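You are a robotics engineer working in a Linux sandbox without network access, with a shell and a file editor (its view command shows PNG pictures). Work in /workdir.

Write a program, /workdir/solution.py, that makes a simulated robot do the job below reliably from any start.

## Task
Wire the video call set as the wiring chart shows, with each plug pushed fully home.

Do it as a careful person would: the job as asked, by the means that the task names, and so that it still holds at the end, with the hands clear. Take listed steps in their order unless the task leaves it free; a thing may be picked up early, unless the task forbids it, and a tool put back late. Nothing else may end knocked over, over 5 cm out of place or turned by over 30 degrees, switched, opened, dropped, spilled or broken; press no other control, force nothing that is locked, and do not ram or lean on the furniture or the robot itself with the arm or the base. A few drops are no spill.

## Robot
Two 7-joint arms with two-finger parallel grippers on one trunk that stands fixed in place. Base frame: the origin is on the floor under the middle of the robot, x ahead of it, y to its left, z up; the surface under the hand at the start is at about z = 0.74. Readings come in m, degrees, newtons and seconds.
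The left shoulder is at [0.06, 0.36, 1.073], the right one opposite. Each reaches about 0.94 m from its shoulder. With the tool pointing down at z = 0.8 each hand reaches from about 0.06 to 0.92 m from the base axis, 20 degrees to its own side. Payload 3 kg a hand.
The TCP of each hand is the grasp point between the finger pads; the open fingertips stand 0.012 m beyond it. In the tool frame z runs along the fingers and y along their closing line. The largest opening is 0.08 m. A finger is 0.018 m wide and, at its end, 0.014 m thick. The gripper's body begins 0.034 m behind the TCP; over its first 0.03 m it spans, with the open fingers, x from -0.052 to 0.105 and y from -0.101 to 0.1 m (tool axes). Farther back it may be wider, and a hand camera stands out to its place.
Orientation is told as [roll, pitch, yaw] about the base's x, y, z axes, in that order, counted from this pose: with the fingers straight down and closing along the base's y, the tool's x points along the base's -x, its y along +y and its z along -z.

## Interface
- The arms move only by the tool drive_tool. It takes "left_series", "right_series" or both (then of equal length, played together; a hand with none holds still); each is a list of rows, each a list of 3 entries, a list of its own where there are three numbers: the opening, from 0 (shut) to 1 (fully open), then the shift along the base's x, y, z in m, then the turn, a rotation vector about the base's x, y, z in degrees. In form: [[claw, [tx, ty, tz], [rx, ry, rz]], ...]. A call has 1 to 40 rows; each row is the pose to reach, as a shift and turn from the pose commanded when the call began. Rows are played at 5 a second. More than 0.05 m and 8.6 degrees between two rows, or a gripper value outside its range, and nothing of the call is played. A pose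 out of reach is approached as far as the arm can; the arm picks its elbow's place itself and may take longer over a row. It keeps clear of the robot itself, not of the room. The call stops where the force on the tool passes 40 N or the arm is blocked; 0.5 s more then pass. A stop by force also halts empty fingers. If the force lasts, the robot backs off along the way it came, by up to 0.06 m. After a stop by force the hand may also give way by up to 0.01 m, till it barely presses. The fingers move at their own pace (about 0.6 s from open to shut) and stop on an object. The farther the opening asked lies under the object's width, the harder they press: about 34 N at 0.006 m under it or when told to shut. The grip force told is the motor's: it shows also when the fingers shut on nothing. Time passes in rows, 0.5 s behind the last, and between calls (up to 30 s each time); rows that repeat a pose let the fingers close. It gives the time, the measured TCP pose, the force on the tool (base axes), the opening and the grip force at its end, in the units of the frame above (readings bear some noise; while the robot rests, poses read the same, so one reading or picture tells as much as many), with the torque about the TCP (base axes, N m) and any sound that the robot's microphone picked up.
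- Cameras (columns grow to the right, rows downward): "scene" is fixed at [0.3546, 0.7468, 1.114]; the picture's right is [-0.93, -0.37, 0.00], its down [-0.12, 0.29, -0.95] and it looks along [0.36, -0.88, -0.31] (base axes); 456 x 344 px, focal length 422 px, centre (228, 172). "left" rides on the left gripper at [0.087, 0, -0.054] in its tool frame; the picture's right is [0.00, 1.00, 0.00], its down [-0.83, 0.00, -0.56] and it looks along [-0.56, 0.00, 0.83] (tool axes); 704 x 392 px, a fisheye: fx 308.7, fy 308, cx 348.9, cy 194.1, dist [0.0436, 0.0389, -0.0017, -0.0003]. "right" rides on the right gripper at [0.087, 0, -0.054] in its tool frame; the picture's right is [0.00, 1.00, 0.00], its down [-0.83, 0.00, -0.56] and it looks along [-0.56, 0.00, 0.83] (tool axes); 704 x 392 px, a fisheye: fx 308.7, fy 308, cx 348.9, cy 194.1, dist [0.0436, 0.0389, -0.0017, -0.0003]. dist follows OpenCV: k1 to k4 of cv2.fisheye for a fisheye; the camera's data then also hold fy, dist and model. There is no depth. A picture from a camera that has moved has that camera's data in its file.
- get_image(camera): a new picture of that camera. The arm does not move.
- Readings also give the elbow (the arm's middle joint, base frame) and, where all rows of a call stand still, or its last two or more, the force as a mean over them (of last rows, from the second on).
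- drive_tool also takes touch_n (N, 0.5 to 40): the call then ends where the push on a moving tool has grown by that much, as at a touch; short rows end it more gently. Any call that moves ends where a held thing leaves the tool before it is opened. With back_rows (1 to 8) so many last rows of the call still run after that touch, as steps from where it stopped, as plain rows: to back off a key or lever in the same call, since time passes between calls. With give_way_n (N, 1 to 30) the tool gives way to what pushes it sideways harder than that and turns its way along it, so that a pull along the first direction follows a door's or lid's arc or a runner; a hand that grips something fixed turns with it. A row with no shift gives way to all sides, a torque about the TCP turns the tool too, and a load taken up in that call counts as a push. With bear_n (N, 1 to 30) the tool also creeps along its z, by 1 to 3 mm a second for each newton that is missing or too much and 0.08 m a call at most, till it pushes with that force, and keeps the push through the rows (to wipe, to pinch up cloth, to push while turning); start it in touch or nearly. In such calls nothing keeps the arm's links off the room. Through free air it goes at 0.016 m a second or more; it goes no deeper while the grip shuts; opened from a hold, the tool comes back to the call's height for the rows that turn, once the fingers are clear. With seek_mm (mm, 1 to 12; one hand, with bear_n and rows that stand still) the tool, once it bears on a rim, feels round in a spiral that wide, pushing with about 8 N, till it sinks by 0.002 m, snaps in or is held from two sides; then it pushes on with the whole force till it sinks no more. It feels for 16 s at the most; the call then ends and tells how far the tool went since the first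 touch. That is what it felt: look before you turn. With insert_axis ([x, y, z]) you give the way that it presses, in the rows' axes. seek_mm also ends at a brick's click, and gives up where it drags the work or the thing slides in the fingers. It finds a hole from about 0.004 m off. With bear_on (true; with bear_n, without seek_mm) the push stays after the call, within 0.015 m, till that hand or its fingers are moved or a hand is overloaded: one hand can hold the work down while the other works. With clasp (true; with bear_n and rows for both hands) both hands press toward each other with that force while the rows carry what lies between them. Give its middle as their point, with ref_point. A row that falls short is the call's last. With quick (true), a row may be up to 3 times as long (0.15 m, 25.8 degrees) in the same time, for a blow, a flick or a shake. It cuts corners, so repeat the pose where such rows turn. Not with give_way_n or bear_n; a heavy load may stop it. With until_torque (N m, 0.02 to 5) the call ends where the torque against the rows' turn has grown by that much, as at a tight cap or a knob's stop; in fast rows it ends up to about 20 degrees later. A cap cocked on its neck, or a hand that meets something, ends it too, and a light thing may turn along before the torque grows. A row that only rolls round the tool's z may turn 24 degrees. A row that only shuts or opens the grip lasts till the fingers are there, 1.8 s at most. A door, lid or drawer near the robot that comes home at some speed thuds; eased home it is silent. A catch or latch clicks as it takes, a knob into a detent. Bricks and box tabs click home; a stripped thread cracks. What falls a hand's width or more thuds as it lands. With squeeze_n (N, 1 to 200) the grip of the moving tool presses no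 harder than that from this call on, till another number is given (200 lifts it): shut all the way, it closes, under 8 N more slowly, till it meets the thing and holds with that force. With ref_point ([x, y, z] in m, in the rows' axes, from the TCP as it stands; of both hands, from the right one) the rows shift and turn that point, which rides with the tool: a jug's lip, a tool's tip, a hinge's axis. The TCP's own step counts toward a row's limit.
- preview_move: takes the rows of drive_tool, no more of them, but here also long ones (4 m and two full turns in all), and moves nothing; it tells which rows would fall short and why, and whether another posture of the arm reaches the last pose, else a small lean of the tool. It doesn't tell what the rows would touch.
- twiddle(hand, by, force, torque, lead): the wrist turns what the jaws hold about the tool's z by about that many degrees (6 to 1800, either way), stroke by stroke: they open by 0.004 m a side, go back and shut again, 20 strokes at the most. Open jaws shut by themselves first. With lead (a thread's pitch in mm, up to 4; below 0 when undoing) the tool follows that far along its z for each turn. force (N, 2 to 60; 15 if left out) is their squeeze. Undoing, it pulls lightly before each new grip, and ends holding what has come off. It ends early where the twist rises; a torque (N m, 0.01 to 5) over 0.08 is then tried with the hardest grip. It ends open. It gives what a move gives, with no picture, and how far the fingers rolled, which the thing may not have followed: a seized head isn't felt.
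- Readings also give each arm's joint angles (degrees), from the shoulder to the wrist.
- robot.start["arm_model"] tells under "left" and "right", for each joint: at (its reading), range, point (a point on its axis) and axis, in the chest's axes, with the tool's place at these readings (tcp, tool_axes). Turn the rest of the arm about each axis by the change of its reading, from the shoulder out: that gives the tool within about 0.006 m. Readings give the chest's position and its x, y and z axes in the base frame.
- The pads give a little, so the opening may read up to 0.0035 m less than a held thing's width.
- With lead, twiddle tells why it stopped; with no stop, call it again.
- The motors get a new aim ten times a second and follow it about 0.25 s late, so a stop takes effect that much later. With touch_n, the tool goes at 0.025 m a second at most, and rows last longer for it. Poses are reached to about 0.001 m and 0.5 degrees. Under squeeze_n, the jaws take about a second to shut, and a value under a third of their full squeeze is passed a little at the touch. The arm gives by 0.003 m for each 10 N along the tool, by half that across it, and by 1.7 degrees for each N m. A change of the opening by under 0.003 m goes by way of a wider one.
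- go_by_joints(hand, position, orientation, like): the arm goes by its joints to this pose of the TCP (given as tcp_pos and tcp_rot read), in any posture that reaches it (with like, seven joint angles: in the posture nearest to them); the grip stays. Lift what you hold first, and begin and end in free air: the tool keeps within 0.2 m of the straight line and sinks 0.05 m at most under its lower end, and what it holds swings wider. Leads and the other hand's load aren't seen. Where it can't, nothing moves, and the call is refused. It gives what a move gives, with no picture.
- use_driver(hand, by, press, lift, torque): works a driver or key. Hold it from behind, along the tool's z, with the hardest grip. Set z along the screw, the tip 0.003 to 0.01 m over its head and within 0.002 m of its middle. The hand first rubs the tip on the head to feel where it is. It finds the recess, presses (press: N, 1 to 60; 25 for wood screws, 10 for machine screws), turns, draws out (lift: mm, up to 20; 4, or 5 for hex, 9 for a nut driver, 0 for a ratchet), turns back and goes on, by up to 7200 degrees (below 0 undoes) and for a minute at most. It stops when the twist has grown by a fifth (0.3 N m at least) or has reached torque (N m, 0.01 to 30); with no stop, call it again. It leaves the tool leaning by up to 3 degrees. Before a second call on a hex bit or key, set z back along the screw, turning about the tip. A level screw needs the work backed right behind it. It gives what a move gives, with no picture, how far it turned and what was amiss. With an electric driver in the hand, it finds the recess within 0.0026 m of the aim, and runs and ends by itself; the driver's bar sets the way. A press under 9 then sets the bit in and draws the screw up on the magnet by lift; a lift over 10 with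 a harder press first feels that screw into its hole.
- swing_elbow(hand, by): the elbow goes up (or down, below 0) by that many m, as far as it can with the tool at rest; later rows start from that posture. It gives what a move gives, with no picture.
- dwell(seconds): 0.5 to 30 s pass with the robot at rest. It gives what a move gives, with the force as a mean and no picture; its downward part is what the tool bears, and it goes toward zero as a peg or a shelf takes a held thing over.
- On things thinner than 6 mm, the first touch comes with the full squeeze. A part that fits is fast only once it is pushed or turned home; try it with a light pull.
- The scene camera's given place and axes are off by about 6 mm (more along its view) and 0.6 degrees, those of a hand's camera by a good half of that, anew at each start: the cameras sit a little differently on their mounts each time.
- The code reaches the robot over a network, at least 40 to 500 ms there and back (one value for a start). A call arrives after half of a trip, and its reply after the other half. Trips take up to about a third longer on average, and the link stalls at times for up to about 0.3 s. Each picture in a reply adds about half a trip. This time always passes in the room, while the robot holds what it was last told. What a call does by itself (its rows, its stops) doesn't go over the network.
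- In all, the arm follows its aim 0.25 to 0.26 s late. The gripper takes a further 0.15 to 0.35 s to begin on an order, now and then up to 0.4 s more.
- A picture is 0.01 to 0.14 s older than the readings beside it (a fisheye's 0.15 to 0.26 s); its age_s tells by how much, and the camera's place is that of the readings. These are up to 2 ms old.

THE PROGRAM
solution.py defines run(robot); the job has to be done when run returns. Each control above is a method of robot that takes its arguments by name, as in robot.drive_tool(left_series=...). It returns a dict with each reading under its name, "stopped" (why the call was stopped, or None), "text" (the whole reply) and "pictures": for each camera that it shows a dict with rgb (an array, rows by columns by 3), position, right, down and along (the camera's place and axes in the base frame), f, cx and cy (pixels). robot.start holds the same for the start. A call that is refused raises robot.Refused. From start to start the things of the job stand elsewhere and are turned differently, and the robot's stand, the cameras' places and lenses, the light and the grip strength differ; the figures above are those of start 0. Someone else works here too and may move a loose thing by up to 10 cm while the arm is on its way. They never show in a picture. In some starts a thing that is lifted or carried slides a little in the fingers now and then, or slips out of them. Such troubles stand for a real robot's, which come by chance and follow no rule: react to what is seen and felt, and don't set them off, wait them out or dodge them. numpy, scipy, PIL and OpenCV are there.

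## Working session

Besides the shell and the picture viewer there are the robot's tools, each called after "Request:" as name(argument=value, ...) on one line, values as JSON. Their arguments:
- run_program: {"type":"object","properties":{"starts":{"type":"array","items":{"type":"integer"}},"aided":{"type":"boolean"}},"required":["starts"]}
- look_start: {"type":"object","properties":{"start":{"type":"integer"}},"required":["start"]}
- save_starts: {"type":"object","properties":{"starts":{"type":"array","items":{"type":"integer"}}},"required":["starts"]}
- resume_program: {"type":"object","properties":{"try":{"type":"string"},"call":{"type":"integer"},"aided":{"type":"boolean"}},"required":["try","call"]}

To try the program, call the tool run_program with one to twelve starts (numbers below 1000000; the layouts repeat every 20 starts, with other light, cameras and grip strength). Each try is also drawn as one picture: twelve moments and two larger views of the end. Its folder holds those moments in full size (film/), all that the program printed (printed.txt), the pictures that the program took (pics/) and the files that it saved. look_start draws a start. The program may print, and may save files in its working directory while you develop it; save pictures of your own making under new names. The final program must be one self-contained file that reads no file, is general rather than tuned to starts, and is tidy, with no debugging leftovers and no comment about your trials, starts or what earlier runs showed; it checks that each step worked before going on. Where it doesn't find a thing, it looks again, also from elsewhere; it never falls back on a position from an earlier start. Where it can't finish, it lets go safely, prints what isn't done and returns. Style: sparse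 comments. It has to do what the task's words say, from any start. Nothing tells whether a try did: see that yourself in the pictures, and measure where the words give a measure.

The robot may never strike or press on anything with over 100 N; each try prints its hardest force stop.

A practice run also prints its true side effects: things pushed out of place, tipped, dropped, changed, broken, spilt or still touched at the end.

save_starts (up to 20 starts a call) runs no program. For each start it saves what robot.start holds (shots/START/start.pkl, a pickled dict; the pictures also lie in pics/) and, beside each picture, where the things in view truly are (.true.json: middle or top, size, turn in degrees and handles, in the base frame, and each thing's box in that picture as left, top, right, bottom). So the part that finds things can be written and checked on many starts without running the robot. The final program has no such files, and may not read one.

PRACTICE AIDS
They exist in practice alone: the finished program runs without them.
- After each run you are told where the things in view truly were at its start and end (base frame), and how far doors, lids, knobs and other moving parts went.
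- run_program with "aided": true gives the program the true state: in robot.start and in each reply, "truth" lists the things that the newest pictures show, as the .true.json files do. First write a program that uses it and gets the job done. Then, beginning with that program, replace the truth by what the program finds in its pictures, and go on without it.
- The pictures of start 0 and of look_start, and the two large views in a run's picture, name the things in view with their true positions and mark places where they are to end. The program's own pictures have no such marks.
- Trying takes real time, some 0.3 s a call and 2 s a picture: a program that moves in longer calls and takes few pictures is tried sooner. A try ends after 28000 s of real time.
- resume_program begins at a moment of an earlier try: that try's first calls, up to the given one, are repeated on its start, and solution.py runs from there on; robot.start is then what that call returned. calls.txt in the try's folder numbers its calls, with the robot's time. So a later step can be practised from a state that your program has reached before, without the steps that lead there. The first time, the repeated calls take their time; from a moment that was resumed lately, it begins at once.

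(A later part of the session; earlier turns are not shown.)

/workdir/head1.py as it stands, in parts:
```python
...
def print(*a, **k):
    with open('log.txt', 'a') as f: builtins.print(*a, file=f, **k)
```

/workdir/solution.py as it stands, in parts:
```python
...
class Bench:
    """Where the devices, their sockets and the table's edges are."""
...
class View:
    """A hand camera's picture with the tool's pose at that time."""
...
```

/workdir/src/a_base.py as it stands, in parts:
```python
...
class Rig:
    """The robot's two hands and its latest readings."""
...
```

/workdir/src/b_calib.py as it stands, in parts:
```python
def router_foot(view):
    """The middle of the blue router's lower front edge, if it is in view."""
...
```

```bash
cd /workdir && ls && cat src/a_base.py
```

```text
head0.py
head1.py
lib0.py
mont.py
pics
runs
shots
solution.py
src
start0
t1.py
t2.py
t3.py
t4.py
t5.py
t6.py
v
"""Wire the video call set as its wiring chart shows.

Work is done in the bench frame: origin on the table under the hub's middle socket,
x into the devices, y to the left, z up. Angles of a hand are (yaw, roll, pitch) in degrees.
"""
from collections import Counter, namedtuple

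import cv2
import numpy as np
from scipy import ndimage
from scipy.optimize import least_squares
from scipy.spatial.transform import Rotation

# Lead: its socket on the hub, its socket on the other device.
CHART = {
    "black": ("hub VIDEO", "monitor VIDEO"),
    "green": ("hub SOUND", "speakerphone IN"),
    "red": ("hub USB 2", "camera USB"),
    "yellow": ("hub NET", "router NET 1"),
    "white": ("hub DC", "power DC"),
}
COLOURS = list(CHART)

Socket = namedtuple("Socket", "y width height round shade")
SOCKETS = {
    "monitor VIDEO": Socket(0.357, 0.0150, 0.0055, False, 0.15),
    "speakerphone IN": Socket(0.239, 0.0044, 0.0044, True, 0.45),
    "speakerphone OUT": Socket(0.195, 0.0044, 0.0044, True, 0.45),
    "hub VIDEO": Socket(0.110, 0.0150, 0.0055, False, 1.0),
    "hub MIC": Socket(0.072, 0.0044, 0.0044, True, 1.0),
    "hub SOUND": Socket(0.036, 0.0044, 0.0044, True, 1.0),
    "hub USB 1": Socket(0.0, 0.0130, 0.0055, False, 1.0),
    "hub USB 2": Socket(-0.036, 0.0130, 0.0055, False, 1.0),
    "hub NET": Socket(-0.072, 0.0127, 0.0090, False, 1.0),
    "hub DC": Socket(-0.108, 0.0064, 0.0064, True, 1.0),
    "camera USB": Socket(-0.193, 0.0130, 0.0055, False, 0.15),
    "router NET 1": Socket(-0.277, 0.0127, 0.0090, False, 0.3),
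    "router NET 2": Socket(-0.319, 0.0127, 0.0090, False, 0.3),
    "power DC": Socket(-0.403, 0.0064, 0.0064, True, 0.9),
}
SOCKET_Z = 0.026
TABLE_Z = 0.74

# Solids behind the front faces as (least x, least y, greatest y, height).
OBSTACLES = np.array([
    (0.0, -0.433, 0.422, 0.052),      # cases
    (0.022, -0.220, -0.166, 0.125),   # conference camera's head
    (0.052, 0.245, 0.470, 0.240),     # screen
    (0.060, -0.335, -0.260, 0.175),   # aerials
    (0.110, -0.400, 0.400, 0.320),    # chart
])

Shape = namedtuple("Shape", "width height round tip tip_width")
SHAPES = {
    "black": Shape(0.021, 0.012, False, 0.009, 0.014),
    "green": Shape(0.012, 0.012, True, 0.014, 0.0035),
    "red": Shape(0.017, 0.012, False, 0.009, 0.012),
    "yellow": Shape(0.015, 0.013, False, 0.013, 0.0117),
    "white": Shape(0.013, 0.013, True, 0.010, 0.0055),
}
BODY, BOOT, CABLE, LEAD = 0.032, 0.012, 0.0046, 0.47

OPENING = 0.08
TOOL_DOWN = np.diag([-1.0, 1.0, -1.0])
CAMERA_PLACE = np.array([0.087, 0.0, -0.054])
CAMERA_AXES = np.array([[0, 1, 0], [-0.8268, 0, -0.5625], [-0.5625, 0, 0.8268]])


class Setback(Exception):
    """A step did not work and has to be planned anew."""


def turn(angles):
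    return Rotation.from_euler("ZXY", angles, degrees=True).as_matrix()


def angles_of(matrix, near_yaw=0.0):
    angles = Rotation.from_matrix(matrix).as_euler("ZXY", degrees=True)
    angles[0] = near_yaw + wrap(angles[0] - near_yaw)
    return angles


def wrap(degrees):
    return (degrees + 180) % 360 - 180


def heading(yaw):
    return np.array([np.cos(np.radians(yaw)), np.sin(np.radians(yaw)), 0.0])


def at_height(point, z):
    return np.array([point[0], point[1], z])


def lattice(*axes):
    return np.stack(np.meshgrid(*axes, indexing="ij"), -1)


def span(half, step):
    count = int(round(half / step))
    return np.arange(-count, count + 1) * step


class Bench:
    """Where the devices, their sockets and the table's edges are."""

    def __init__(self):
        self.origin = np.array([0.0, 0.0, TABLE_Z])
        self.yaw = 0.0
        self.sockets = {name: np.array([0.0, s.y, SOCKET_Z]) for name, s in SOCKETS.items()}
        self.front = self.left = self.right = None

    @property
    def axes(self):
        return turn([self.yaw, 0, 0])


class View:
    """A hand camera's picture with the tool's pose at that time."""

    def __init__(self, hand, picture):
        self.hand = hand
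        self.rgb = picture["rgb"].astype(np.float32)
        self.focal = np.array([picture["f"], picture["fy"]])
        self.centre = np.array([picture["cx"], picture["cy"]])
        self.bend = np.r_[np.asarray(picture["dist"])[::-1], 1.0]
        self.tool = hand.base_pose()
        self.place()

    def place(self):
        bench, mount = self.hand.bench, self.hand.mount
        self.tcp = (self.tool[0] - bench.origin) @ bench.axes
        self.turn = bench.axes.T @ self.tool[1]
        axes = CAMERA_AXES @ (self.turn @ TOOL_DOWN).T
        self.eye = self.tcp + self.turn @ TOOL_DOWN @ CAMERA_PLACE + mount[:3] @ axes
        self.axes = Rotation.from_rotvec(mount[3:]).as_matrix() @ axes

    def project(self, points):
        local = (np.asarray(points) - self.eye) @ self.axes.T
        radius = np.hypot(local[..., 0], local[..., 1]) + 1e-12
        angle = np.arctan2(radius, local[..., 2])
        scale = angle * np.polyval(self.bend, angle ** 2) / radius
        return self.centre + self.focal * local[..., :2] * scale[..., None]

    def on_table(self, pixels):
        flat = (np.asarray(pixels, float) - self.centre) / self.focal
        bent = angle = np.linalg.norm(flat, axis=-1, keepdims=True) + 1e-12
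        for _ in range(10):
            angle = bent / np.polyval(self.bend, angle ** 2)
        rays = np.concatenate([flat * np.sin(angle) / bent, np.cos(angle)], -1) @ self.axes
        return self.eye - rays * self.eye[2] / np.minimum(rays[..., 2:], -1e-3)

    def sample(self, points):
        pixels = self.project(points).astype(np.float32)
        return cv2.remap(self.rgb, pixels, None, cv2.INTER_CUBIC).clip(0, 255)

    def shows(self, points, margin=0.002):
        """Which points lie in the picture and are not behind the hand's own fingers."""
        pixels = self.project(points)
        size = np.array(self.rgb.shape[1::-1])
        seen = ((pixels > 4) & (pixels < size - 5)).all(-1)
        seen &= np.linalg.norm(pixels - self.centre, axis=-1) < 0.49 * size[0]
        tool = self.turn @ TOOL_DOWN
        eye = (self.eye - self.tcp) @ tool
        rays = (np.asarray(points) - self.eye) @ tool
        for x in (0.0095, 0.003, -0.003, -0.0095):
            share = (x - eye[0]) / np.minimum(rays[..., 0], -1e-6)
            out = abs(eye[1] + share * rays[..., 1]) - self.tool[2] / 2
            z = eye[2] + share * rays[..., 2]
            thick = np.interp(z, [-0.022, -0.005], [0.027, 0.015]) + margin
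            finger = (out > -margin) & (out < thick) & (z < 0.012 + margin)
            seen &= (share > 1) | ~(finger | (z < -0.03))
        return seen


class Hand:
    """One arm, moved in the bench frame."""

    def __init__(self, rig, name, side):
        self.rig, self.bench, self.name, self.side = rig, rig.bench, name, side
        self.mount = np.zeros(6)
        self.opening = OPENING
        self.yaw = 0.0
        self.aim = self.base_pose()[:2]

    def read(self, what):
        return np.array(self.rig.reply[f"{self.name}_{what}"], float)

    def base_pose(self):
        matrix = Rotation.from_euler("xyz", self.read("tcp_rot"), degrees=True).as_matrix()
        return self.read("tcp_pos"), matrix, self.gap

    @property
    def gap(self):
        return float(self.read("finger_gap"))

    @property
    def place(self):
        return (self.read("tcp_pos") - self.bench.origin) @ self.bench.axes

    @property
    def angles(self):
        return angles_of(self.bench.axes.T @ self.base_pose()[1], self.yaw)

    def path(self, waypoints, step, twist=7.5):
        """Base-frame poses, one a row, from the commanded pose through the waypoints."""
        axes = self.bench.axes
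        last = np.r_[(self.aim[0] - self.bench.origin) @ axes, angles_of(axes.T @ self.aim[1], self.yaw)]
        poses = []
        for place, angles in waypoints:
            change = np.r_[place, angles] - last
            count = max(np.linalg.norm(change[:3]) / step, abs(change[3:]).sum() / twist, 1)
            for share in np.linspace(0, 1, int(np.ceil(count)) + 1)[1:]:
                pose = last + share * change
                poses.append((self.bench.origin + axes @ pose[:3], axes @ turn(pose[3:]), pose[3]))
            last = last + change
        return poses

    def rows(self, poses):
        claw = float(np.clip(self.opening / OPENING, 0, 1))
        return [[claw, (place - self.aim[0]).tolist(),
                 Rotation.from_matrix(matrix @ self.aim[1].T).as_rotvec(degrees=True).tolist()]
                for place, matrix, _ in poses]

    def follow(self, poses, interrupted):
        """Keep track of the commanded pose after a call; tell whether its end was reached."""
        place, matrix, _ = self.base_pose()
        misses = [np.linalg.norm(place - p) + 0.1 * np.linalg.norm(matrix - m) for p, m, _ in poses]
        self.yaw = poses[int(np.argmin(misses))][2]
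        goal, goal_matrix, _ = poses[-1]
        share = 1.0 if interrupted or misses[-1] > 0.006 else 0.4
        error = Rotation.from_matrix(matrix @ goal_matrix.T).as_rotvec()
        self.aim = (goal + share * (place - goal), Rotation.from_rotvec(share * error).as_matrix() @ goal_matrix)
        return misses[-1] < 0.012

    def reaches(self, *waypoints):
        rows = self.rows(self.path(waypoints, 0.2, 45))
        return "short" not in self.rig.robot.preview_move(**{self.name + "_series": rows})["text"]

    def move(self, *waypoints, **options):
        return self.rig.drive({self: waypoints}, **options)

    def settle(self, place, angles, within=0.0006):
        for _ in range(3):
            if abs(self.place - place).max() < within:
                break
            self.move((place, angles))

    def grip(self, opening):
        self.opening = opening
        self.rig.play({self: [(*self.aim, self.yaw)] * 3})

    def look(self):
        return View(self, self.rig.robot.get_image(camera=self.name)["pictures"][self.name])


class Rig:
    """The robot's two hands and its latest readings."""

    def __init__(self, robot):
        self.robot, self.reply = robot, robot.start
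        self.bench = Bench()
        self.heard = Counter()
        self.left, self.right = self.hands = Hand(self, "left", 1), Hand(self, "right", -1)

    def other(self, hand):
        return self.right if hand is self.left else self.left

    def note(self, reply):
        self.reply = reply
        for sound in ("snap", "pop"):
            self.heard[sound] += str(reply.get("heard", "")).count(sound)

    def play(self, paths, **options):
        series = {hand.name + "_series": hand.rows(poses) for hand, poses in paths.items()}
        self.note(self.robot.drive_tool(**series, **options))
        stopped = bool(self.reply["stopped"])
        reached = [hand.follow(poses, stopped or "bear_n" in options) for hand, poses in paths.items()]
        return all(reached) and not stopped

    def drive(self, waypoints, step=0.04, **options):
        """Move hands through their waypoints; tell whether they got to the end."""
        paths = {hand: hand.path(points, step) for hand, points in waypoints.items()}
        count = max(map(len, paths.values())) + 1
        paths = {hand: poses + poses[-1:] * (count - len(poses)) for hand, poses in paths.items()}
        size = int(np.ceil(count / np.ceil(count / 22)))
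        return all(self.play({hand: poses[i:i + size] for hand, poses in paths.items()}, **options)
                   for i in range(0, count, size))
```

```bash
cd /workdir && cat src/b_calib.py && cat src/dev.py && ls src runs && tail -60 solution.py
```

```text
def router_foot(view):
    """The middle of the blue router's lower front edge, if it is in view."""
    red, green, blue = np.moveaxis(cv2.GaussianBlur(view.rgb, (0, 0), 1), -1, 0)
    labels, count = ndimage.label((blue > 1.5 * red + 5) & (blue > 1.15 * green))
    sizes = np.bincount(labels.ravel())[1:]
    for label in np.argsort(-sizes)[:min(count, 4)]:
        points = view.on_table(np.argwhere(labels == label + 1)[:, ::-1])
        near = np.percentile(points[:, 0], 1)
        edge = points[points[:, 0] < near + 0.015, 1]
        if sizes[label] > 300 and 0.4 < near < 1.0 and 0.06 < np.ptp(edge) < 0.13:
            return np.array([near, (edge.min() + edge.max()) / 2, 0.0])
    return None


def socket_pattern(socket, points):
    y, z = points[..., 1], points[..., 2]
    outside = np.maximum(abs(y) - socket.width / 2, abs(z) - socket.height / 2)
    if socket.round:
        outside = np.hypot(y, z) - socket.width / 2
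    shade = np.interp(outside, [-0.0001, 0.0001, 0.0006, 0.0008], [0.1, 0.5, 0.5, socket.shade])
    return shade.astype(np.float32)


def face_patch(half_y, half_z, step):
    return lattice([0.0], span(half_y, step), span(half_z, step))[0]


def align_with_hub(view, bench):
    """Shift and turn the bench frame onto the hub's row of sockets."""
    strip = face_patch(0.125, 0.008, 0.001)
    pattern = np.min([socket_pattern(s, strip - [0, s.y, 0])
                      for name, s in SOCKETS.items() if name.startswith("hub")], axis=0)
    pattern = cv2.GaussianBlur(pattern, (0, 0), 1.0)
    patch = face_patch(0.19, 0.028, 0.001)
    best = (0.6, None, None)
    for yaw in span(10, 2):
        for depth in span(0.05, 0.003):
            points = patch @ turn([yaw, 0, 0]).T + [depth, 0, SOCKET_Z]
            scores = cv2.matchTemplate(view.sample(points).mean(2), pattern, cv2.TM_CCOEFF_NORMED)
            i, j = np.unravel_index(scores.argmax(), scores.shape)
            if scores[i, j] > best[0]:
                best = (scores[i, j], yaw, points[i + len(pattern) // 2, j + pattern.shape[1] // 2])
    if best[1] is None:
        return False
    bench.origin = bench.origin + bench.axes @ (best[2] - [0, 0, SOCKET_Z])
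    bench.yaw += best[1]
    return True


def socket_pixel(view, name, place, reach):
    """Where the socket shows in the view, searched within reach of its supposed place."""
    sight = place - view.eye
    distance = np.linalg.norm(sight)
    if distance > 0.3 or sight[0] < 0.55 * distance or not view.shows(place, 0.005):
        return None
    socket, step = SOCKETS[name], 0.0002
    half = np.array([socket.width, socket.height]) / 2 + 0.003
    pattern = cv2.GaussianBlur(socket_pattern(socket, face_patch(*half, step)), (0, 0), 2)
    image = view.sample(place + face_patch(*(half + reach), step)).mean(2)
    scores = cv2.matchTemplate(image, pattern, cv2.TM_CCOEFF_NORMED)
    peak = np.array(np.unravel_index(scores.argmax(), scores.shape))
    shift = (peak - (np.array(scores.shape) - 1) / 2) * step
    if scores.max() < 0.65 or abs(shift).max() > reach - 2 * step:
        return None
    return view.project(place + np.r_[0.0, shift])


def adjust(rig, views, reach):
    """Fit both camera mounts, the bench frame and each device's place to the sockets seen."""
    bench = rig.bench
    devices = sorted({name.split()[0] for name in SOCKETS} - {"hub"})
    sightings = []
    for view in views:
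        view.place()
        found = {name: socket_pixel(view, name, place, reach) for name, place in bench.sockets.items()}
        found = {name: pixel for name, pixel in found.items() if pixel is not None}
        if found:
            sightings.append((view, found))

    def misfit(x):
        rig.left.mount, rig.right.mount = x[:6].copy(), x[6:12].copy()
        bench.origin, bench.yaw = x[12:15].copy(), np.degrees(x[15])
        shifts = dict(zip(devices, x[16:].reshape(-1, 2)), hub=(0, 0))
        for name, socket in SOCKETS.items():
            dx, dy = shifts[name.split()[0]]
            bench.sockets[name] = np.array([dx, socket.y + dy, SOCKET_Z])
        errors = []
        for view, found in sightings:
            view.place()
            errors.append((view.project([bench.sockets[n] for n in found]) - list(found.values())).ravel())
        return np.concatenate(errors + [x[:12] * 25, x[16:] * 300])

    start = np.r_[rig.left.mount, rig.right.mount, bench.origin, np.radians(bench.yaw), np.zeros(2 * len(devices))]
    fit = least_squares(misfit, start, loss="soft_l1", f_scale=0.4, x_scale=0.001, max_nfev=60)
    error = np.median(abs(misfit(fit.x)))
    return error, Counter(name for _, found in sightings for name in found)


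def find_devices(rig):
    views = [View(hand, rig.robot.start["pictures"][hand.name]) for hand in rig.hands[::-1]]
    for x, y in ((0.52, 0.25), (0.62, 0.35), (0.42, 0.35), (0.52, 0.45), (None, None)):
        for view in views:
            foot = router_foot(view)
            if foot is not None:
                middle = (SOCKETS["router NET 1"].y + SOCKETS["router NET 2"].y) / 2
                rig.bench.origin = rig.bench.origin + foot - [0, middle, 0]
                return
        if x is None:
            raise Setback("the devices were not found")
        rig.drive({hand: [([x, hand.side * y, 0.36], [0, 0, 0])] for hand in rig.hands})
        views = [hand.look() for hand in rig.hands[::-1]]


def rest_pose(hand):
    return [-0.2, hand.side * 0.45, 0.28], [0, 0, 0]


def calibrate(rig):
    """Find the sockets and, from several views of them, how the cameras sit on the hands."""
    find_devices(rig)
    views = []
    for hand in rig.hands:
        side = hand.side
        rig.drive({rig.other(hand): [rest_pose(rig.other(hand))],
                   hand: [([-0.19, side * 0.15, 0.2], [0, 0, -15])]})
        for x, y in ((-0.14, 0.03), (-0.17, 0.08), (-0.17, -0.03)):
            hand.move(([x, side * y, 0.11], [0, 0, -32]))
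            view = hand.look()
            if views or align_with_hub(view, rig.bench):
                views.append(view)
                break
        else:
            raise Setback("the hub's sockets were not found")
        poses = [([-0.11, -0.04 * side, 0.11], [28 * side, -15 * side, -27]),
                 ([-0.08, 0.03 * side, 0.17], [0, 0, -8]),
                 ([-0.07, 0.04 * side, 0.11], [0, 0, -42]),
                 ([-0.11, 0.08 * side, 0.11], [-35 * side, 15 * side, -27]),
                 ([-0.08, 0.24 * side, 0.10], [0, 0, -32]),
                 ([-0.08, 0.35 * side, 0.10], [0, 0, -32])]
        for pose in poses:
            hand.move(pose)
            views.append(hand.look())
    adjust(rig, views, 0.012)
    for shift in (0.03, -0.03, None):
        error, counts = adjust(rig, views, 0.004)
        missing = [name for pair in CHART.values() for name in pair if not counts[name]]
        if not missing and error < 0.8:
            return
        if shift is None:
            raise Setback("the sockets could not be measured")
        for name in missing:
            hand = rig.left if SOCKETS[name].y > 0 else rig.right
            hand.move(([-0.07, SOCKETS[name].y + shift, 0.08], [0, 0, -32]))
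            views.append(hand.look())
        adjust(rig, views, 0.012)


import pickle as _pickle, time as _time
np.set_printoptions(precision=4, suppress=True, linewidth=220)
_D = {'n': 0, 'calls': 0, 'truth': [], 't0': _time.time()}
def log(*a):
    with open('log.txt', 'a') as f: print(*a, file=f)
_look = Hand.look
def _look2(self):
    r = self.rig.robot.get_image(camera=self.name)
    v = View(self, r['pictures'][self.name])
    _D['n'] += 1; v.n = _D['n']; v.truth = _D['truth'] = r.get('truth', [])
    p = dict(r['pictures'][self.name]); p['rgb'] = cv2.imencode('.png', p['rgb'])[1]
    _pickle.dump(dict(name=self.name, pic=p, tool=v.tool, mount=self.mount, bench=dict(vars(self.bench)), truth=v.truth), open('view%03d.pkl' % v.n, 'wb'))
    log('  . view', v.n, self.name)
    return v
Hand.look = _look2
_play = Rig.play
def _play2(self, paths, **o):
    ok = _play(self, paths, **o); L = self.reply
    extra = {k: v for k, v in L.items() if not k.startswith(('left_', 'right_', 'left joints', 'right joints', 'chest', 'text', 'time', 'truth', 'pic', 'stopped', 'hardest', 'stops'))}
    for h, poses in paths.items():
        log('  .', L['time_s'], h.name[0], h.place, h.angles.round(1), 'err', ((h.read('tcp_pos') - poses[-1][0]) * 1e3).round(1), 'F', L[h.name + '_ft_force'], 'gap', h.gap, 'J', np.round(L[h.name + '_joint angles']).astype(int), o or '', '' if ok else 'NOTOK', (L['stopped'] or '')[:110], extra or '')
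    return ok
Rig.play = _play2
_adjust = adjust
def adjust(rig, views, reach):
    r = _adjust(rig, views, reach)
    log('adjust', round(r[0], 3), rig.bench.origin, round(rig.bench.yaw, 3), 'mounts', rig.left.mount, rig.right.mount, 'counts', [r[1][n] for n in SOCKETS], 'maxshift', max(abs(p[:2] - [0, SOCKETS[n].y]).max() for n, p in rig.bench.sockets.items()).round(4))
    return r
runs:
002_start0
003_start0
003_start20
004_start0
005_start0
006_start0
006_start20
007_start1
007_start15
007_start16
007_start18
007_start4
007_start5
007_start6
007_start8

src:
a_base.py
b_calib.py
dev.py
        error, counts = adjust(rig, views, 0.004)
        missing = [name for pair in CHART.values() for name in pair if not counts[name]]
        if not missing and error < 0.8:
            return
        if shift is None:
            raise Setback("the sockets could not be measured")
        for name in missing:
            hand = rig.left if SOCKETS[name].y > 0 else rig.right
            hand.move(([-0.07, SOCKETS[name].y + shift, 0.08], [0, 0, -32]))
            views.append(hand.look())
        adjust(rig, views, 0.012)


import pickle as _pickle, time as _time
np.set_printoptions(precision=4, suppress=True, linewidth=220)
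_D = {'n': 0, 'calls': 0, 'truth': [], 't0': _time.time()}
def log(*a):
    with open('log.txt', 'a') as f: print(*a, file=f)
_look = Hand.look
def _look2(self):
    r = self.rig.robot.get_image(camera=self.name)
    v = View(self, r['pictures'][self.name])
    _D['n'] += 1; v.n = _D['n']; v.truth = _D['truth'] = r.get('truth', [])
    p = dict(r['pictures'][self.name]); p['rgb'] = cv2.imencode('.png', p['rgb'])[1]
    _pickle.dump(dict(name=self.name, pic=p, tool=v.tool, mount=self.mount, bench=dict(vars(self.bench)), truth=v.truth), open('view%03d.pkl' % v.n, 'wb'))
    log('  . view', v.n, self.name)
    return v
Hand.look = _look2
_play = Rig.play
def _play2(self, paths, **o):
    ok = _play(self, paths, **o); L = self.reply
    extra = {k: v for k, v in L.items() if not k.startswith(('left_', 'right_', 'left joints', 'right joints', 'chest', 'text', 'time', 'truth', 'pic', 'stopped', 'hardest', 'stops'))}
    for h, poses in paths.items():
        log('  .', L['time_s'], h.name[0], h.place, h.angles.round(1), 'err', ((h.read('tcp_pos') - poses[-1][0]) * 1e3).round(1), 'F', L[h.name + '_ft_force'], 'gap', h.gap, 'J', np.round(L[h.name + '_joint angles']).astype(int), o or '', '' if ok else 'NOTOK', (L['stopped'] or '')[:110], extra or '')
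    return ok
Rig.play = _play2
_adjust = adjust
def adjust(rig, views, reach):
    r = _adjust(rig, views, reach)
    log('adjust', round(r[0], 3), rig.bench.origin, round(rig.bench.yaw, 3), 'mounts', rig.left.mount, rig.right.mount, 'counts', [r[1][n] for n in SOCKETS], 'maxshift', max(abs(p[:2] - [0, SOCKETS[n].y]).max() for n, p in rig.bench.sockets.items()).round(4))
    return r
def run(robot):
    rig = Rig(robot)
    calibrate(rig)
    rig.drive({h: [([-.13, h.side * .27, .28], [0, 0, 20])] for h in rig.hands})
    T = {}
    for h in rig.hands:
        for t in h.look().truth:
            if 'plug' in t['name']: T[tuple(t['centre'])] = t
    for h in rig.hands:
        rig.drive({rig.other(h): [rest_pose(rig.other(h))]})
        for t in T.values():
            p = (np.array(t['centre']) - rig.bench.origin); yaw = wrap(t['yaw'] + 90)
            if yaw * h.side < 0: continue
            h.opening = .08
            h.move(([min(p[0] + .01, -.05), p[1], .12], [0, 0, 0])); h.look()
            if p[0] < -.09 and t['name'][0] in 'wbg' + 'ry'[h.side > 0]:
                h.opening = .05
                h.move((p + [0, 0, .114], [yaw, 0, -12]), (p + [0, 0, .055] + .005 * heading(yaw), [yaw, 0, -12])); h.look()
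                h.move((p + [0, 0, .114], [0, 0, 0]))
```

```bash
cd /workdir && cat runs/007_start6/log.txt | cut -c1-250; ls runs/007_start6; cat runs/007_start16/log.txt | cut -c1-250; cat lib0.py; cat mont.py; python3 -c "
import json
for s in (6,16):
    for t in json.load(open(f'shots/{s}/pics/000_scene.true.json')) if False else []: pass
"; ls shots/6 shots/6/pics
```

```text
  . 2.7 r [-0.202  -0.4493  0.2805] [0. 0. 0.] err [-2.   0.7  0.5] F [0.7, 0.2, -0.7] gap 0.0799 J [ -9  11 -11 112   3  57 -21]    
  . 2.7 l [-0.1904  0.1505  0.2004] [  0.2   0.1 -14.8] err [-0.4  0.5  0.4] F [0.3, 0.7, -0.4] gap 0.0799 J [ 24  22   6 112 -17  34  42]    
  . 4.4 l [-0.1418  0.029   0.1095] [  0.1  -0.1 -32. ] err [-1.8 -1.  -0.5] F [-0.2, 0.1, 0.1] gap 0.0799 J [ 44  46 -10  92 -36  20  70]    
  . view 1 left
  . 7.1 l [-0.171   0.079   0.1093] [  0.1  -0.2 -32.1] err [-1.  -1.  -0.7] F [0.6, 0.3, -0.5] gap 0.0799 J [ 46  39 -15 105 -41  13  75]    
  . view 2 left
  . 10.1 l [-0.1701 -0.0307  0.109 ] [ -0.2   0.2 -31.8] err [-0.1 -0.7 -1. ] F [0.7, -0.3, -0.2] gap 0.0799 J [ 49  49 -10  87 -34  26  72]    
  . view 3 left
calls.txt
film
film.png
log.txt
pics
printed.txt
solution.py
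view001.pkl
view002.pkl
view003.pkl
  . 2.8 r [-0.1974 -0.4498  0.2797] [0.  0.  0.1] err [ 2.6  0.2 -0.3] F [-0.2, 0.7, -1.1] gap 0.0801 J [ -7  24  -7  92   3  63 -15]    
  . 2.8 l [-0.186   0.1498  0.1991] [  0.1   0.1 -15.1] err [ 4.  -0.2 -0.9] F [-0.6, 0.4, -0.2] gap 0.08 J [ 19  32   4  98 -14  38  32]    
  . 4.4 l [-0.1396  0.03    0.1096] [  0.    0.2 -31.7] err [ 0.4 -0.  -0.4] F [-0.1, 0.0, -0.2] gap 0.08 J [ 35  54  -8  78 -25  23  53]    
  . view 1 left
  . 6.7 l [-0.1708  0.0814  0.1097] [  0.    0.  -32.1] err [-0.8  1.4 -0.3] F [-0.2, -0.6, -0.6] gap 0.08 J [ 36  46 -12  94 -28  14  56]    
  . view 2 left
  . 9.2 l [-0.17   -0.0271  0.1104] [  0.1   0.1 -32. ] err [0.  2.9 0.4] F [-0.7, -0.2, 0.4] gap 0.08 J [ 42  55 -10  76 -25  26  58]    
  . view 3 left
import numpy as np, cv2, pickle
def axes(c):
    A=np.array([c['right'],c['down'],c['along']],float)
    u,_,vt=np.linalg.svd(A); return u@vt
def project(c,P):
    q=(np.asarray(P)-c['position'])@axes(c).T
    r=np.hypot(q[...,0],q[...,1])+1e-12
    th=np.arctan2(r,q[...,2]); k=c['dist']; t2=th*th
    td=th*(1+t2*(k[0]+t2*(k[1]+t2*(k[2]+t2*k[3]))))
    return np.stack([c['cx']+c['f']*td*q[...,0]/r,c['cy']+c['fy']*td*q[...,1]/r],-1)
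def ray(c,uv):
    uv=np.asarray(uv,float)
    x=(uv[...,0]-c['cx'])/c['f'];y=(uv[...,1]-c['cy'])/c['fy']
    td=np.hypot(x,y)+1e-12; th=td.copy(); k=c['dist']
    for _ in range(12):
        t2=th*th; th=td/(1+t2*(k[0]+t2*(k[1]+t2*(k[2]+t2*k[3]))))
    return np.stack([np.sin(th)*x/td,np.sin(th)*y/td,np.cos(th)],-1)@axes(c)
def sample(c,P):
    uv=project(c,P).astype(np.float32)
    return cv2.remap(c['rgb'],uv[...,0],uv[...,1],cv2.INTER_CUBIC)
def tri(obs):
    A=np.zeros((3,3));b=np.zeros(3)
    for c,uv in obs:
        d=ray(c,uv);M=np.eye(3)-np.outer(d,d);A+=M;b+=M@c['position']
    return np.linalg.solve(A,b)
from scipy.spatial.transform import Rotation as Rot
def truecam(h,l,r,E):
    c=dict(r['pictures'][h]); e=E[h]
    R=Rot.from_euler('xyz',l[h+'_tcp_rot'],degrees=True).as_matrix()@np.diag([-1,1,-1.])
    A=np.array([[0,1,0],[-.8268,0,-.5625],[-.5625,0,.8268]])@R.T
    c['position']=np.array(l[h+'_tcp_pos'])+R@[.087,0,-.054]+e[:3]@A
    c['right'],c['down'],c['along']=Rot.from_rotvec(e[3:6]).as_matrix()@A
    return c
def plane(c,o,u,v,nu,nv,res,grid=None):
    A,B=np.meshgrid(np.arange(-nu,nu+1)*res,np.arange(-nv,nv+1)*res)
    im=sample(c,np.array(o)+A[...,None]*np.array(u)+B[...,None]*np.array(v))
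    if grid:
        for a in range(nu%grid,2*nu+1,grid):
            for b in range(nv%grid,2*nv+1,grid): cv2.circle(im,(a,b),2 if (a,b)==(nu,nv) else 1,(0,255,255),-1)
    return im
import pickle, numpy as np, cv2, sys
o=pickle.load(open(sys.argv[1]+'/out.pkl','rb'))
sel=sys.argv[2].split(',')
ims=[]
for h,l,r,tag in o:
    if tag in sel:
        im=np.ascontiguousarray(r['pictures'][h]['rgb'][::-1,::-1]); cv2.putText(im,tag,(5,380),0,.7,(255,255,0),2); ims.append(im)
if len(ims)%2: ims.append(ims[0]*0)
cv2.imwrite('v/a.png',np.vstack([np.hstack(ims[i:i+2]) for i in range(0,len(ims),2)])[...,::-1])
shots/6:
pics
start.pkl

shots/6/pics:
000_left.json
000_left.png
000_left.true.json
000_right.json
000_right.png
000_right.true.json
000_scene.json
000_scene.png
000_scene.true.json
```

```bash
cd /workdir && cat > build.sh <<'EOF'
#!/bin/bash
# build.sh [dev|final] [runfile]
cd /workdir
if [ "$1" = final ]; then cat src/[a-z]_*.py > solution.py; else cat src/[a-z]_*.py src/dev.py $2 > solution.py; fi
cat src/[a-z]_*.py > sol.py
python3 -m py_compile solution.py && wc -l solution.py
EOF
chmod +x build.sh; cat src/[a-z]_*.py > sol.py
cat > off.py <<'EOF'
import pickle, glob, types, numpy as np, cv2, os
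os.system('cat /workdir/src/[a-z]_*.py > /workdir/sol.py')
from sol import *
np.set_printoptions(precision=4, suppress=True, linewidth=220)
def load(run, n, cal=None):
    d = pickle.load(open(f'/workdir/runs/{run}/view{n:03d}.pkl','rb'))
    c = d if cal is None else pickle.load(open(f'/workdir/runs/{run}/view{cal:03d}.pkl','rb'))
    b = Bench(); b.__dict__.update(c['bench'])
    h = types.SimpleNamespace(bench=b, mount=c['mount'], name=d['name'], side=1 if d['name']=='left' else -1, base_pose=lambda: d['tool'])
    p = dict(d['pic']); p['rgb'] = cv2.imdecode(p['rgb'], 1)
    v = View(h, p); v.truth = d['truth']; v.n = n; v.tag = d.get('tag')
    return v
def nviews(run): return len(glob.glob(f'/workdir/runs/{run}/view*.pkl'))
def raw(v): return np.ascontiguousarray(v.rgb[::-1, ::-1]).astype(np.uint8)
def mont(ims, cols, name='a', labels=None):
    H = max(i.shape[0] for i in ims); W = max(i.shape[1] for i in ims)
    out = np.zeros(((len(ims)+cols-1)//cols*(H+2), cols*(W+2), 3), np.uint8)
    for k, im in enumerate(ims):
        im = np.ascontiguousarray(np.clip(im, 0, 255).astype(np.uint8))
        if im.ndim == 2: im = np.dstack([im]*3)
        if labels: cv2.putText(im, str(labels[k]), (3, 12), 0, .4, (255, 0, 255), 1)
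        r, c = divmod(k, cols); out[r*(H+2):r*(H+2)+im.shape[0], c*(W+2):c*(W+2)+im.shape[1]] = im
    cv2.imwrite(f'/workdir/v/{name}.png', out[..., ::-1])
EOF
python3 -c "
from off import *
mont([raw(load(f'007_start{s}',n)) for n in (1,2) for s in (6,16)],2)
for s in (6,16):
    v=load(f'007_start{s}',1); print(v.hand.bench.origin); print([(t['name'],t.get('centre')) for t in v.truth if 'plug' not in t['name']][:12])
"
```

```text
[ 0.8271 -0.1046  0.74  ]
[('black lead', [0.662, -0.101, 0.743]), ('green lead', [0.596, 0.024, 0.743]), ('red lead', [0.579, -0.109, 0.745]), ('yellow lead', [0.615, -0.231, 0.745]), ('white lead', [0.472, -0.153, 0.743]), ('wiring chart', [0.982, -0.024, 0.896])]
[ 0.9136 -0.06    0.74  ]
[('black lead', [0.728, 0.034, 0.743]), ('green lead', [0.605, 0.043, 0.743]), ('red lead', [0.699, -0.232, 0.743]), ('yellow lead', [0.564, -0.175, 0.743]), ('white lead', [0.586, 0.023, 0.745]), ('wiring chart', [1.036, -0.104, 0.896])]
```

View /workdir/v/a.png

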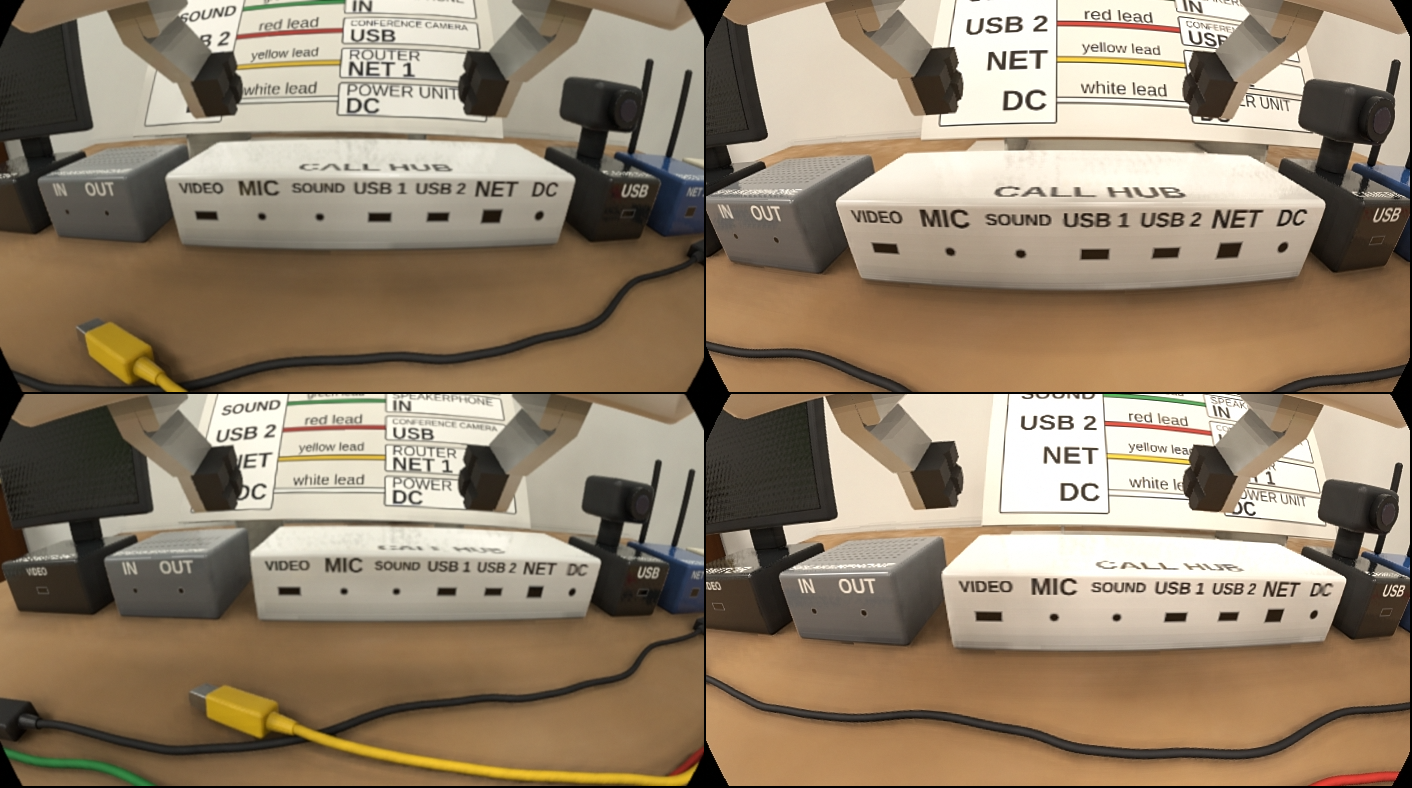

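```bash
cd /workdir && python3 -c "
from off import *
import json
ims=[]
for s in range(20):
    st=pickle.load(open(f'shots/{s}/start.pkl','rb'))
    rig=Rig(types.SimpleNamespace(start=st))
    out=[]
    for h in rig.hands[::-1]:
        v=View(h,st['pictures'][h.name]); out.append(router_foot(v))
        if s in (6,16): ims.append(raw(v))
    print(s,out, st['left_tcp_pos'], st['right_tcp_pos'])
mont(ims,2)
"
```

```text
0 [array([ 0.8021, -0.2889,  0.    ]), None] [0.6341, 0.2028, 1.0071] [0.5718, -0.2629, 1.0075]
1 [array([ 0.7525, -0.2948,  0.    ]), None] [0.5687, 0.2915, 1.106] [0.5899, -0.2417, 1.069]
2 [array([ 0.8979, -0.3015,  0.    ]), None] [0.5479, 0.2262, 1.0068] [0.4755, -0.2111, 1.0379]
3 [array([ 0.7559, -0.1946,  0.    ]), None] [0.539, 0.2979, 1.0051] [0.5934, -0.0959, 1.0977]
4 [array([ 0.7536, -0.2925,  0.    ]), None] [0.5064, 0.1859, 1.0908] [0.5833, -0.2624, 1.0465]
5 [array([ 0.8111, -0.3481,  0.    ]), array([ 0.8074, -0.3519,  0.    ])] [0.4988, 0.1272, 1.0365] [0.5234, -0.2984, 1.063]
6 [array([ 0.8271, -0.4026,  0.    ]), None] [0.4961, 0.1542, 1.0548] [0.4384, -0.2795, 1.0304]
7 [array([ 0.7611, -0.3433,  0.    ]), array([ 0.7593, -0.3389,  0.    ])] [0.514, 0.1259, 1.0103] [0.479, -0.2803, 1.0599]
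8 [array([ 0.7091, -0.3399,  0.    ]), None] [0.5914, 0.2032, 1.0913] [0.5724, -0.3688, 1.0418]
9 [array([ 0.7587, -0.2897,  0.    ]), None] [0.5955, 0.2369, 1.0888] [0.5483, -0.28, 1.0807]
10 [array([ 0.7569, -0.3496,  0.    ]), array([ 0.7708, -0.3901,  0.    ])] [0.619, 0.2598, 1.0373] [0.5599, -0.2824, 1.0757]
11 [array([ 0.805 , -0.2921,  0.    ]), None] [0.5437, 0.2596, 1.0205] [0.5549, -0.1758, 1.0216]
12 [array([ 0.81  , -0.2938,  0.    ]), None] [0.6647, 0.2147, 1.0312] [0.5696, -0.2176, 1.0866]
13 [array([ 0.7482, -0.3458,  0.    ]), None] [0.6412, 0.189, 1.0498] [0.5873, -0.3266, 1.1041]
14 [array([ 0.8055, -0.3462,  0.    ]), array([ 0.8177, -0.3478,  0.    ])] [0.5748, 0.1902, 1.0108] [0.5385, -0.2705, 1.01]
15 [array([ 0.7025, -0.1816,  0.    ]), array([ 0.7119, -0.1926,  0.    ])] [0.4419, 0.295, 1.0579] [0.5945, -0.1022, 1.0346]
16 [array([ 0.9136, -0.358 ,  0.    ]), None] [0.6019, 0.2397, 1.026] [0.4603, -0.2436, 1.025]
17 [array([ 0.8046, -0.285 ,  0.    ]), None] [0.5939, 0.2768, 1.0208] [0.5237, -0.27, 1.0836]
18 [array([ 0.7008, -0.2441,  0.    ]), array([ 0.7106, -0.2426,  0.    ])] [0.4785, 0.2794, 1.0811] [0.514, -0.124, 1.0029]
19 [array([ 0.7466, -0.1946,  0.    ]), None] [0.4961, 0.3668, 1.0045] [0.6478, -0.1431, 1.0697]
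```

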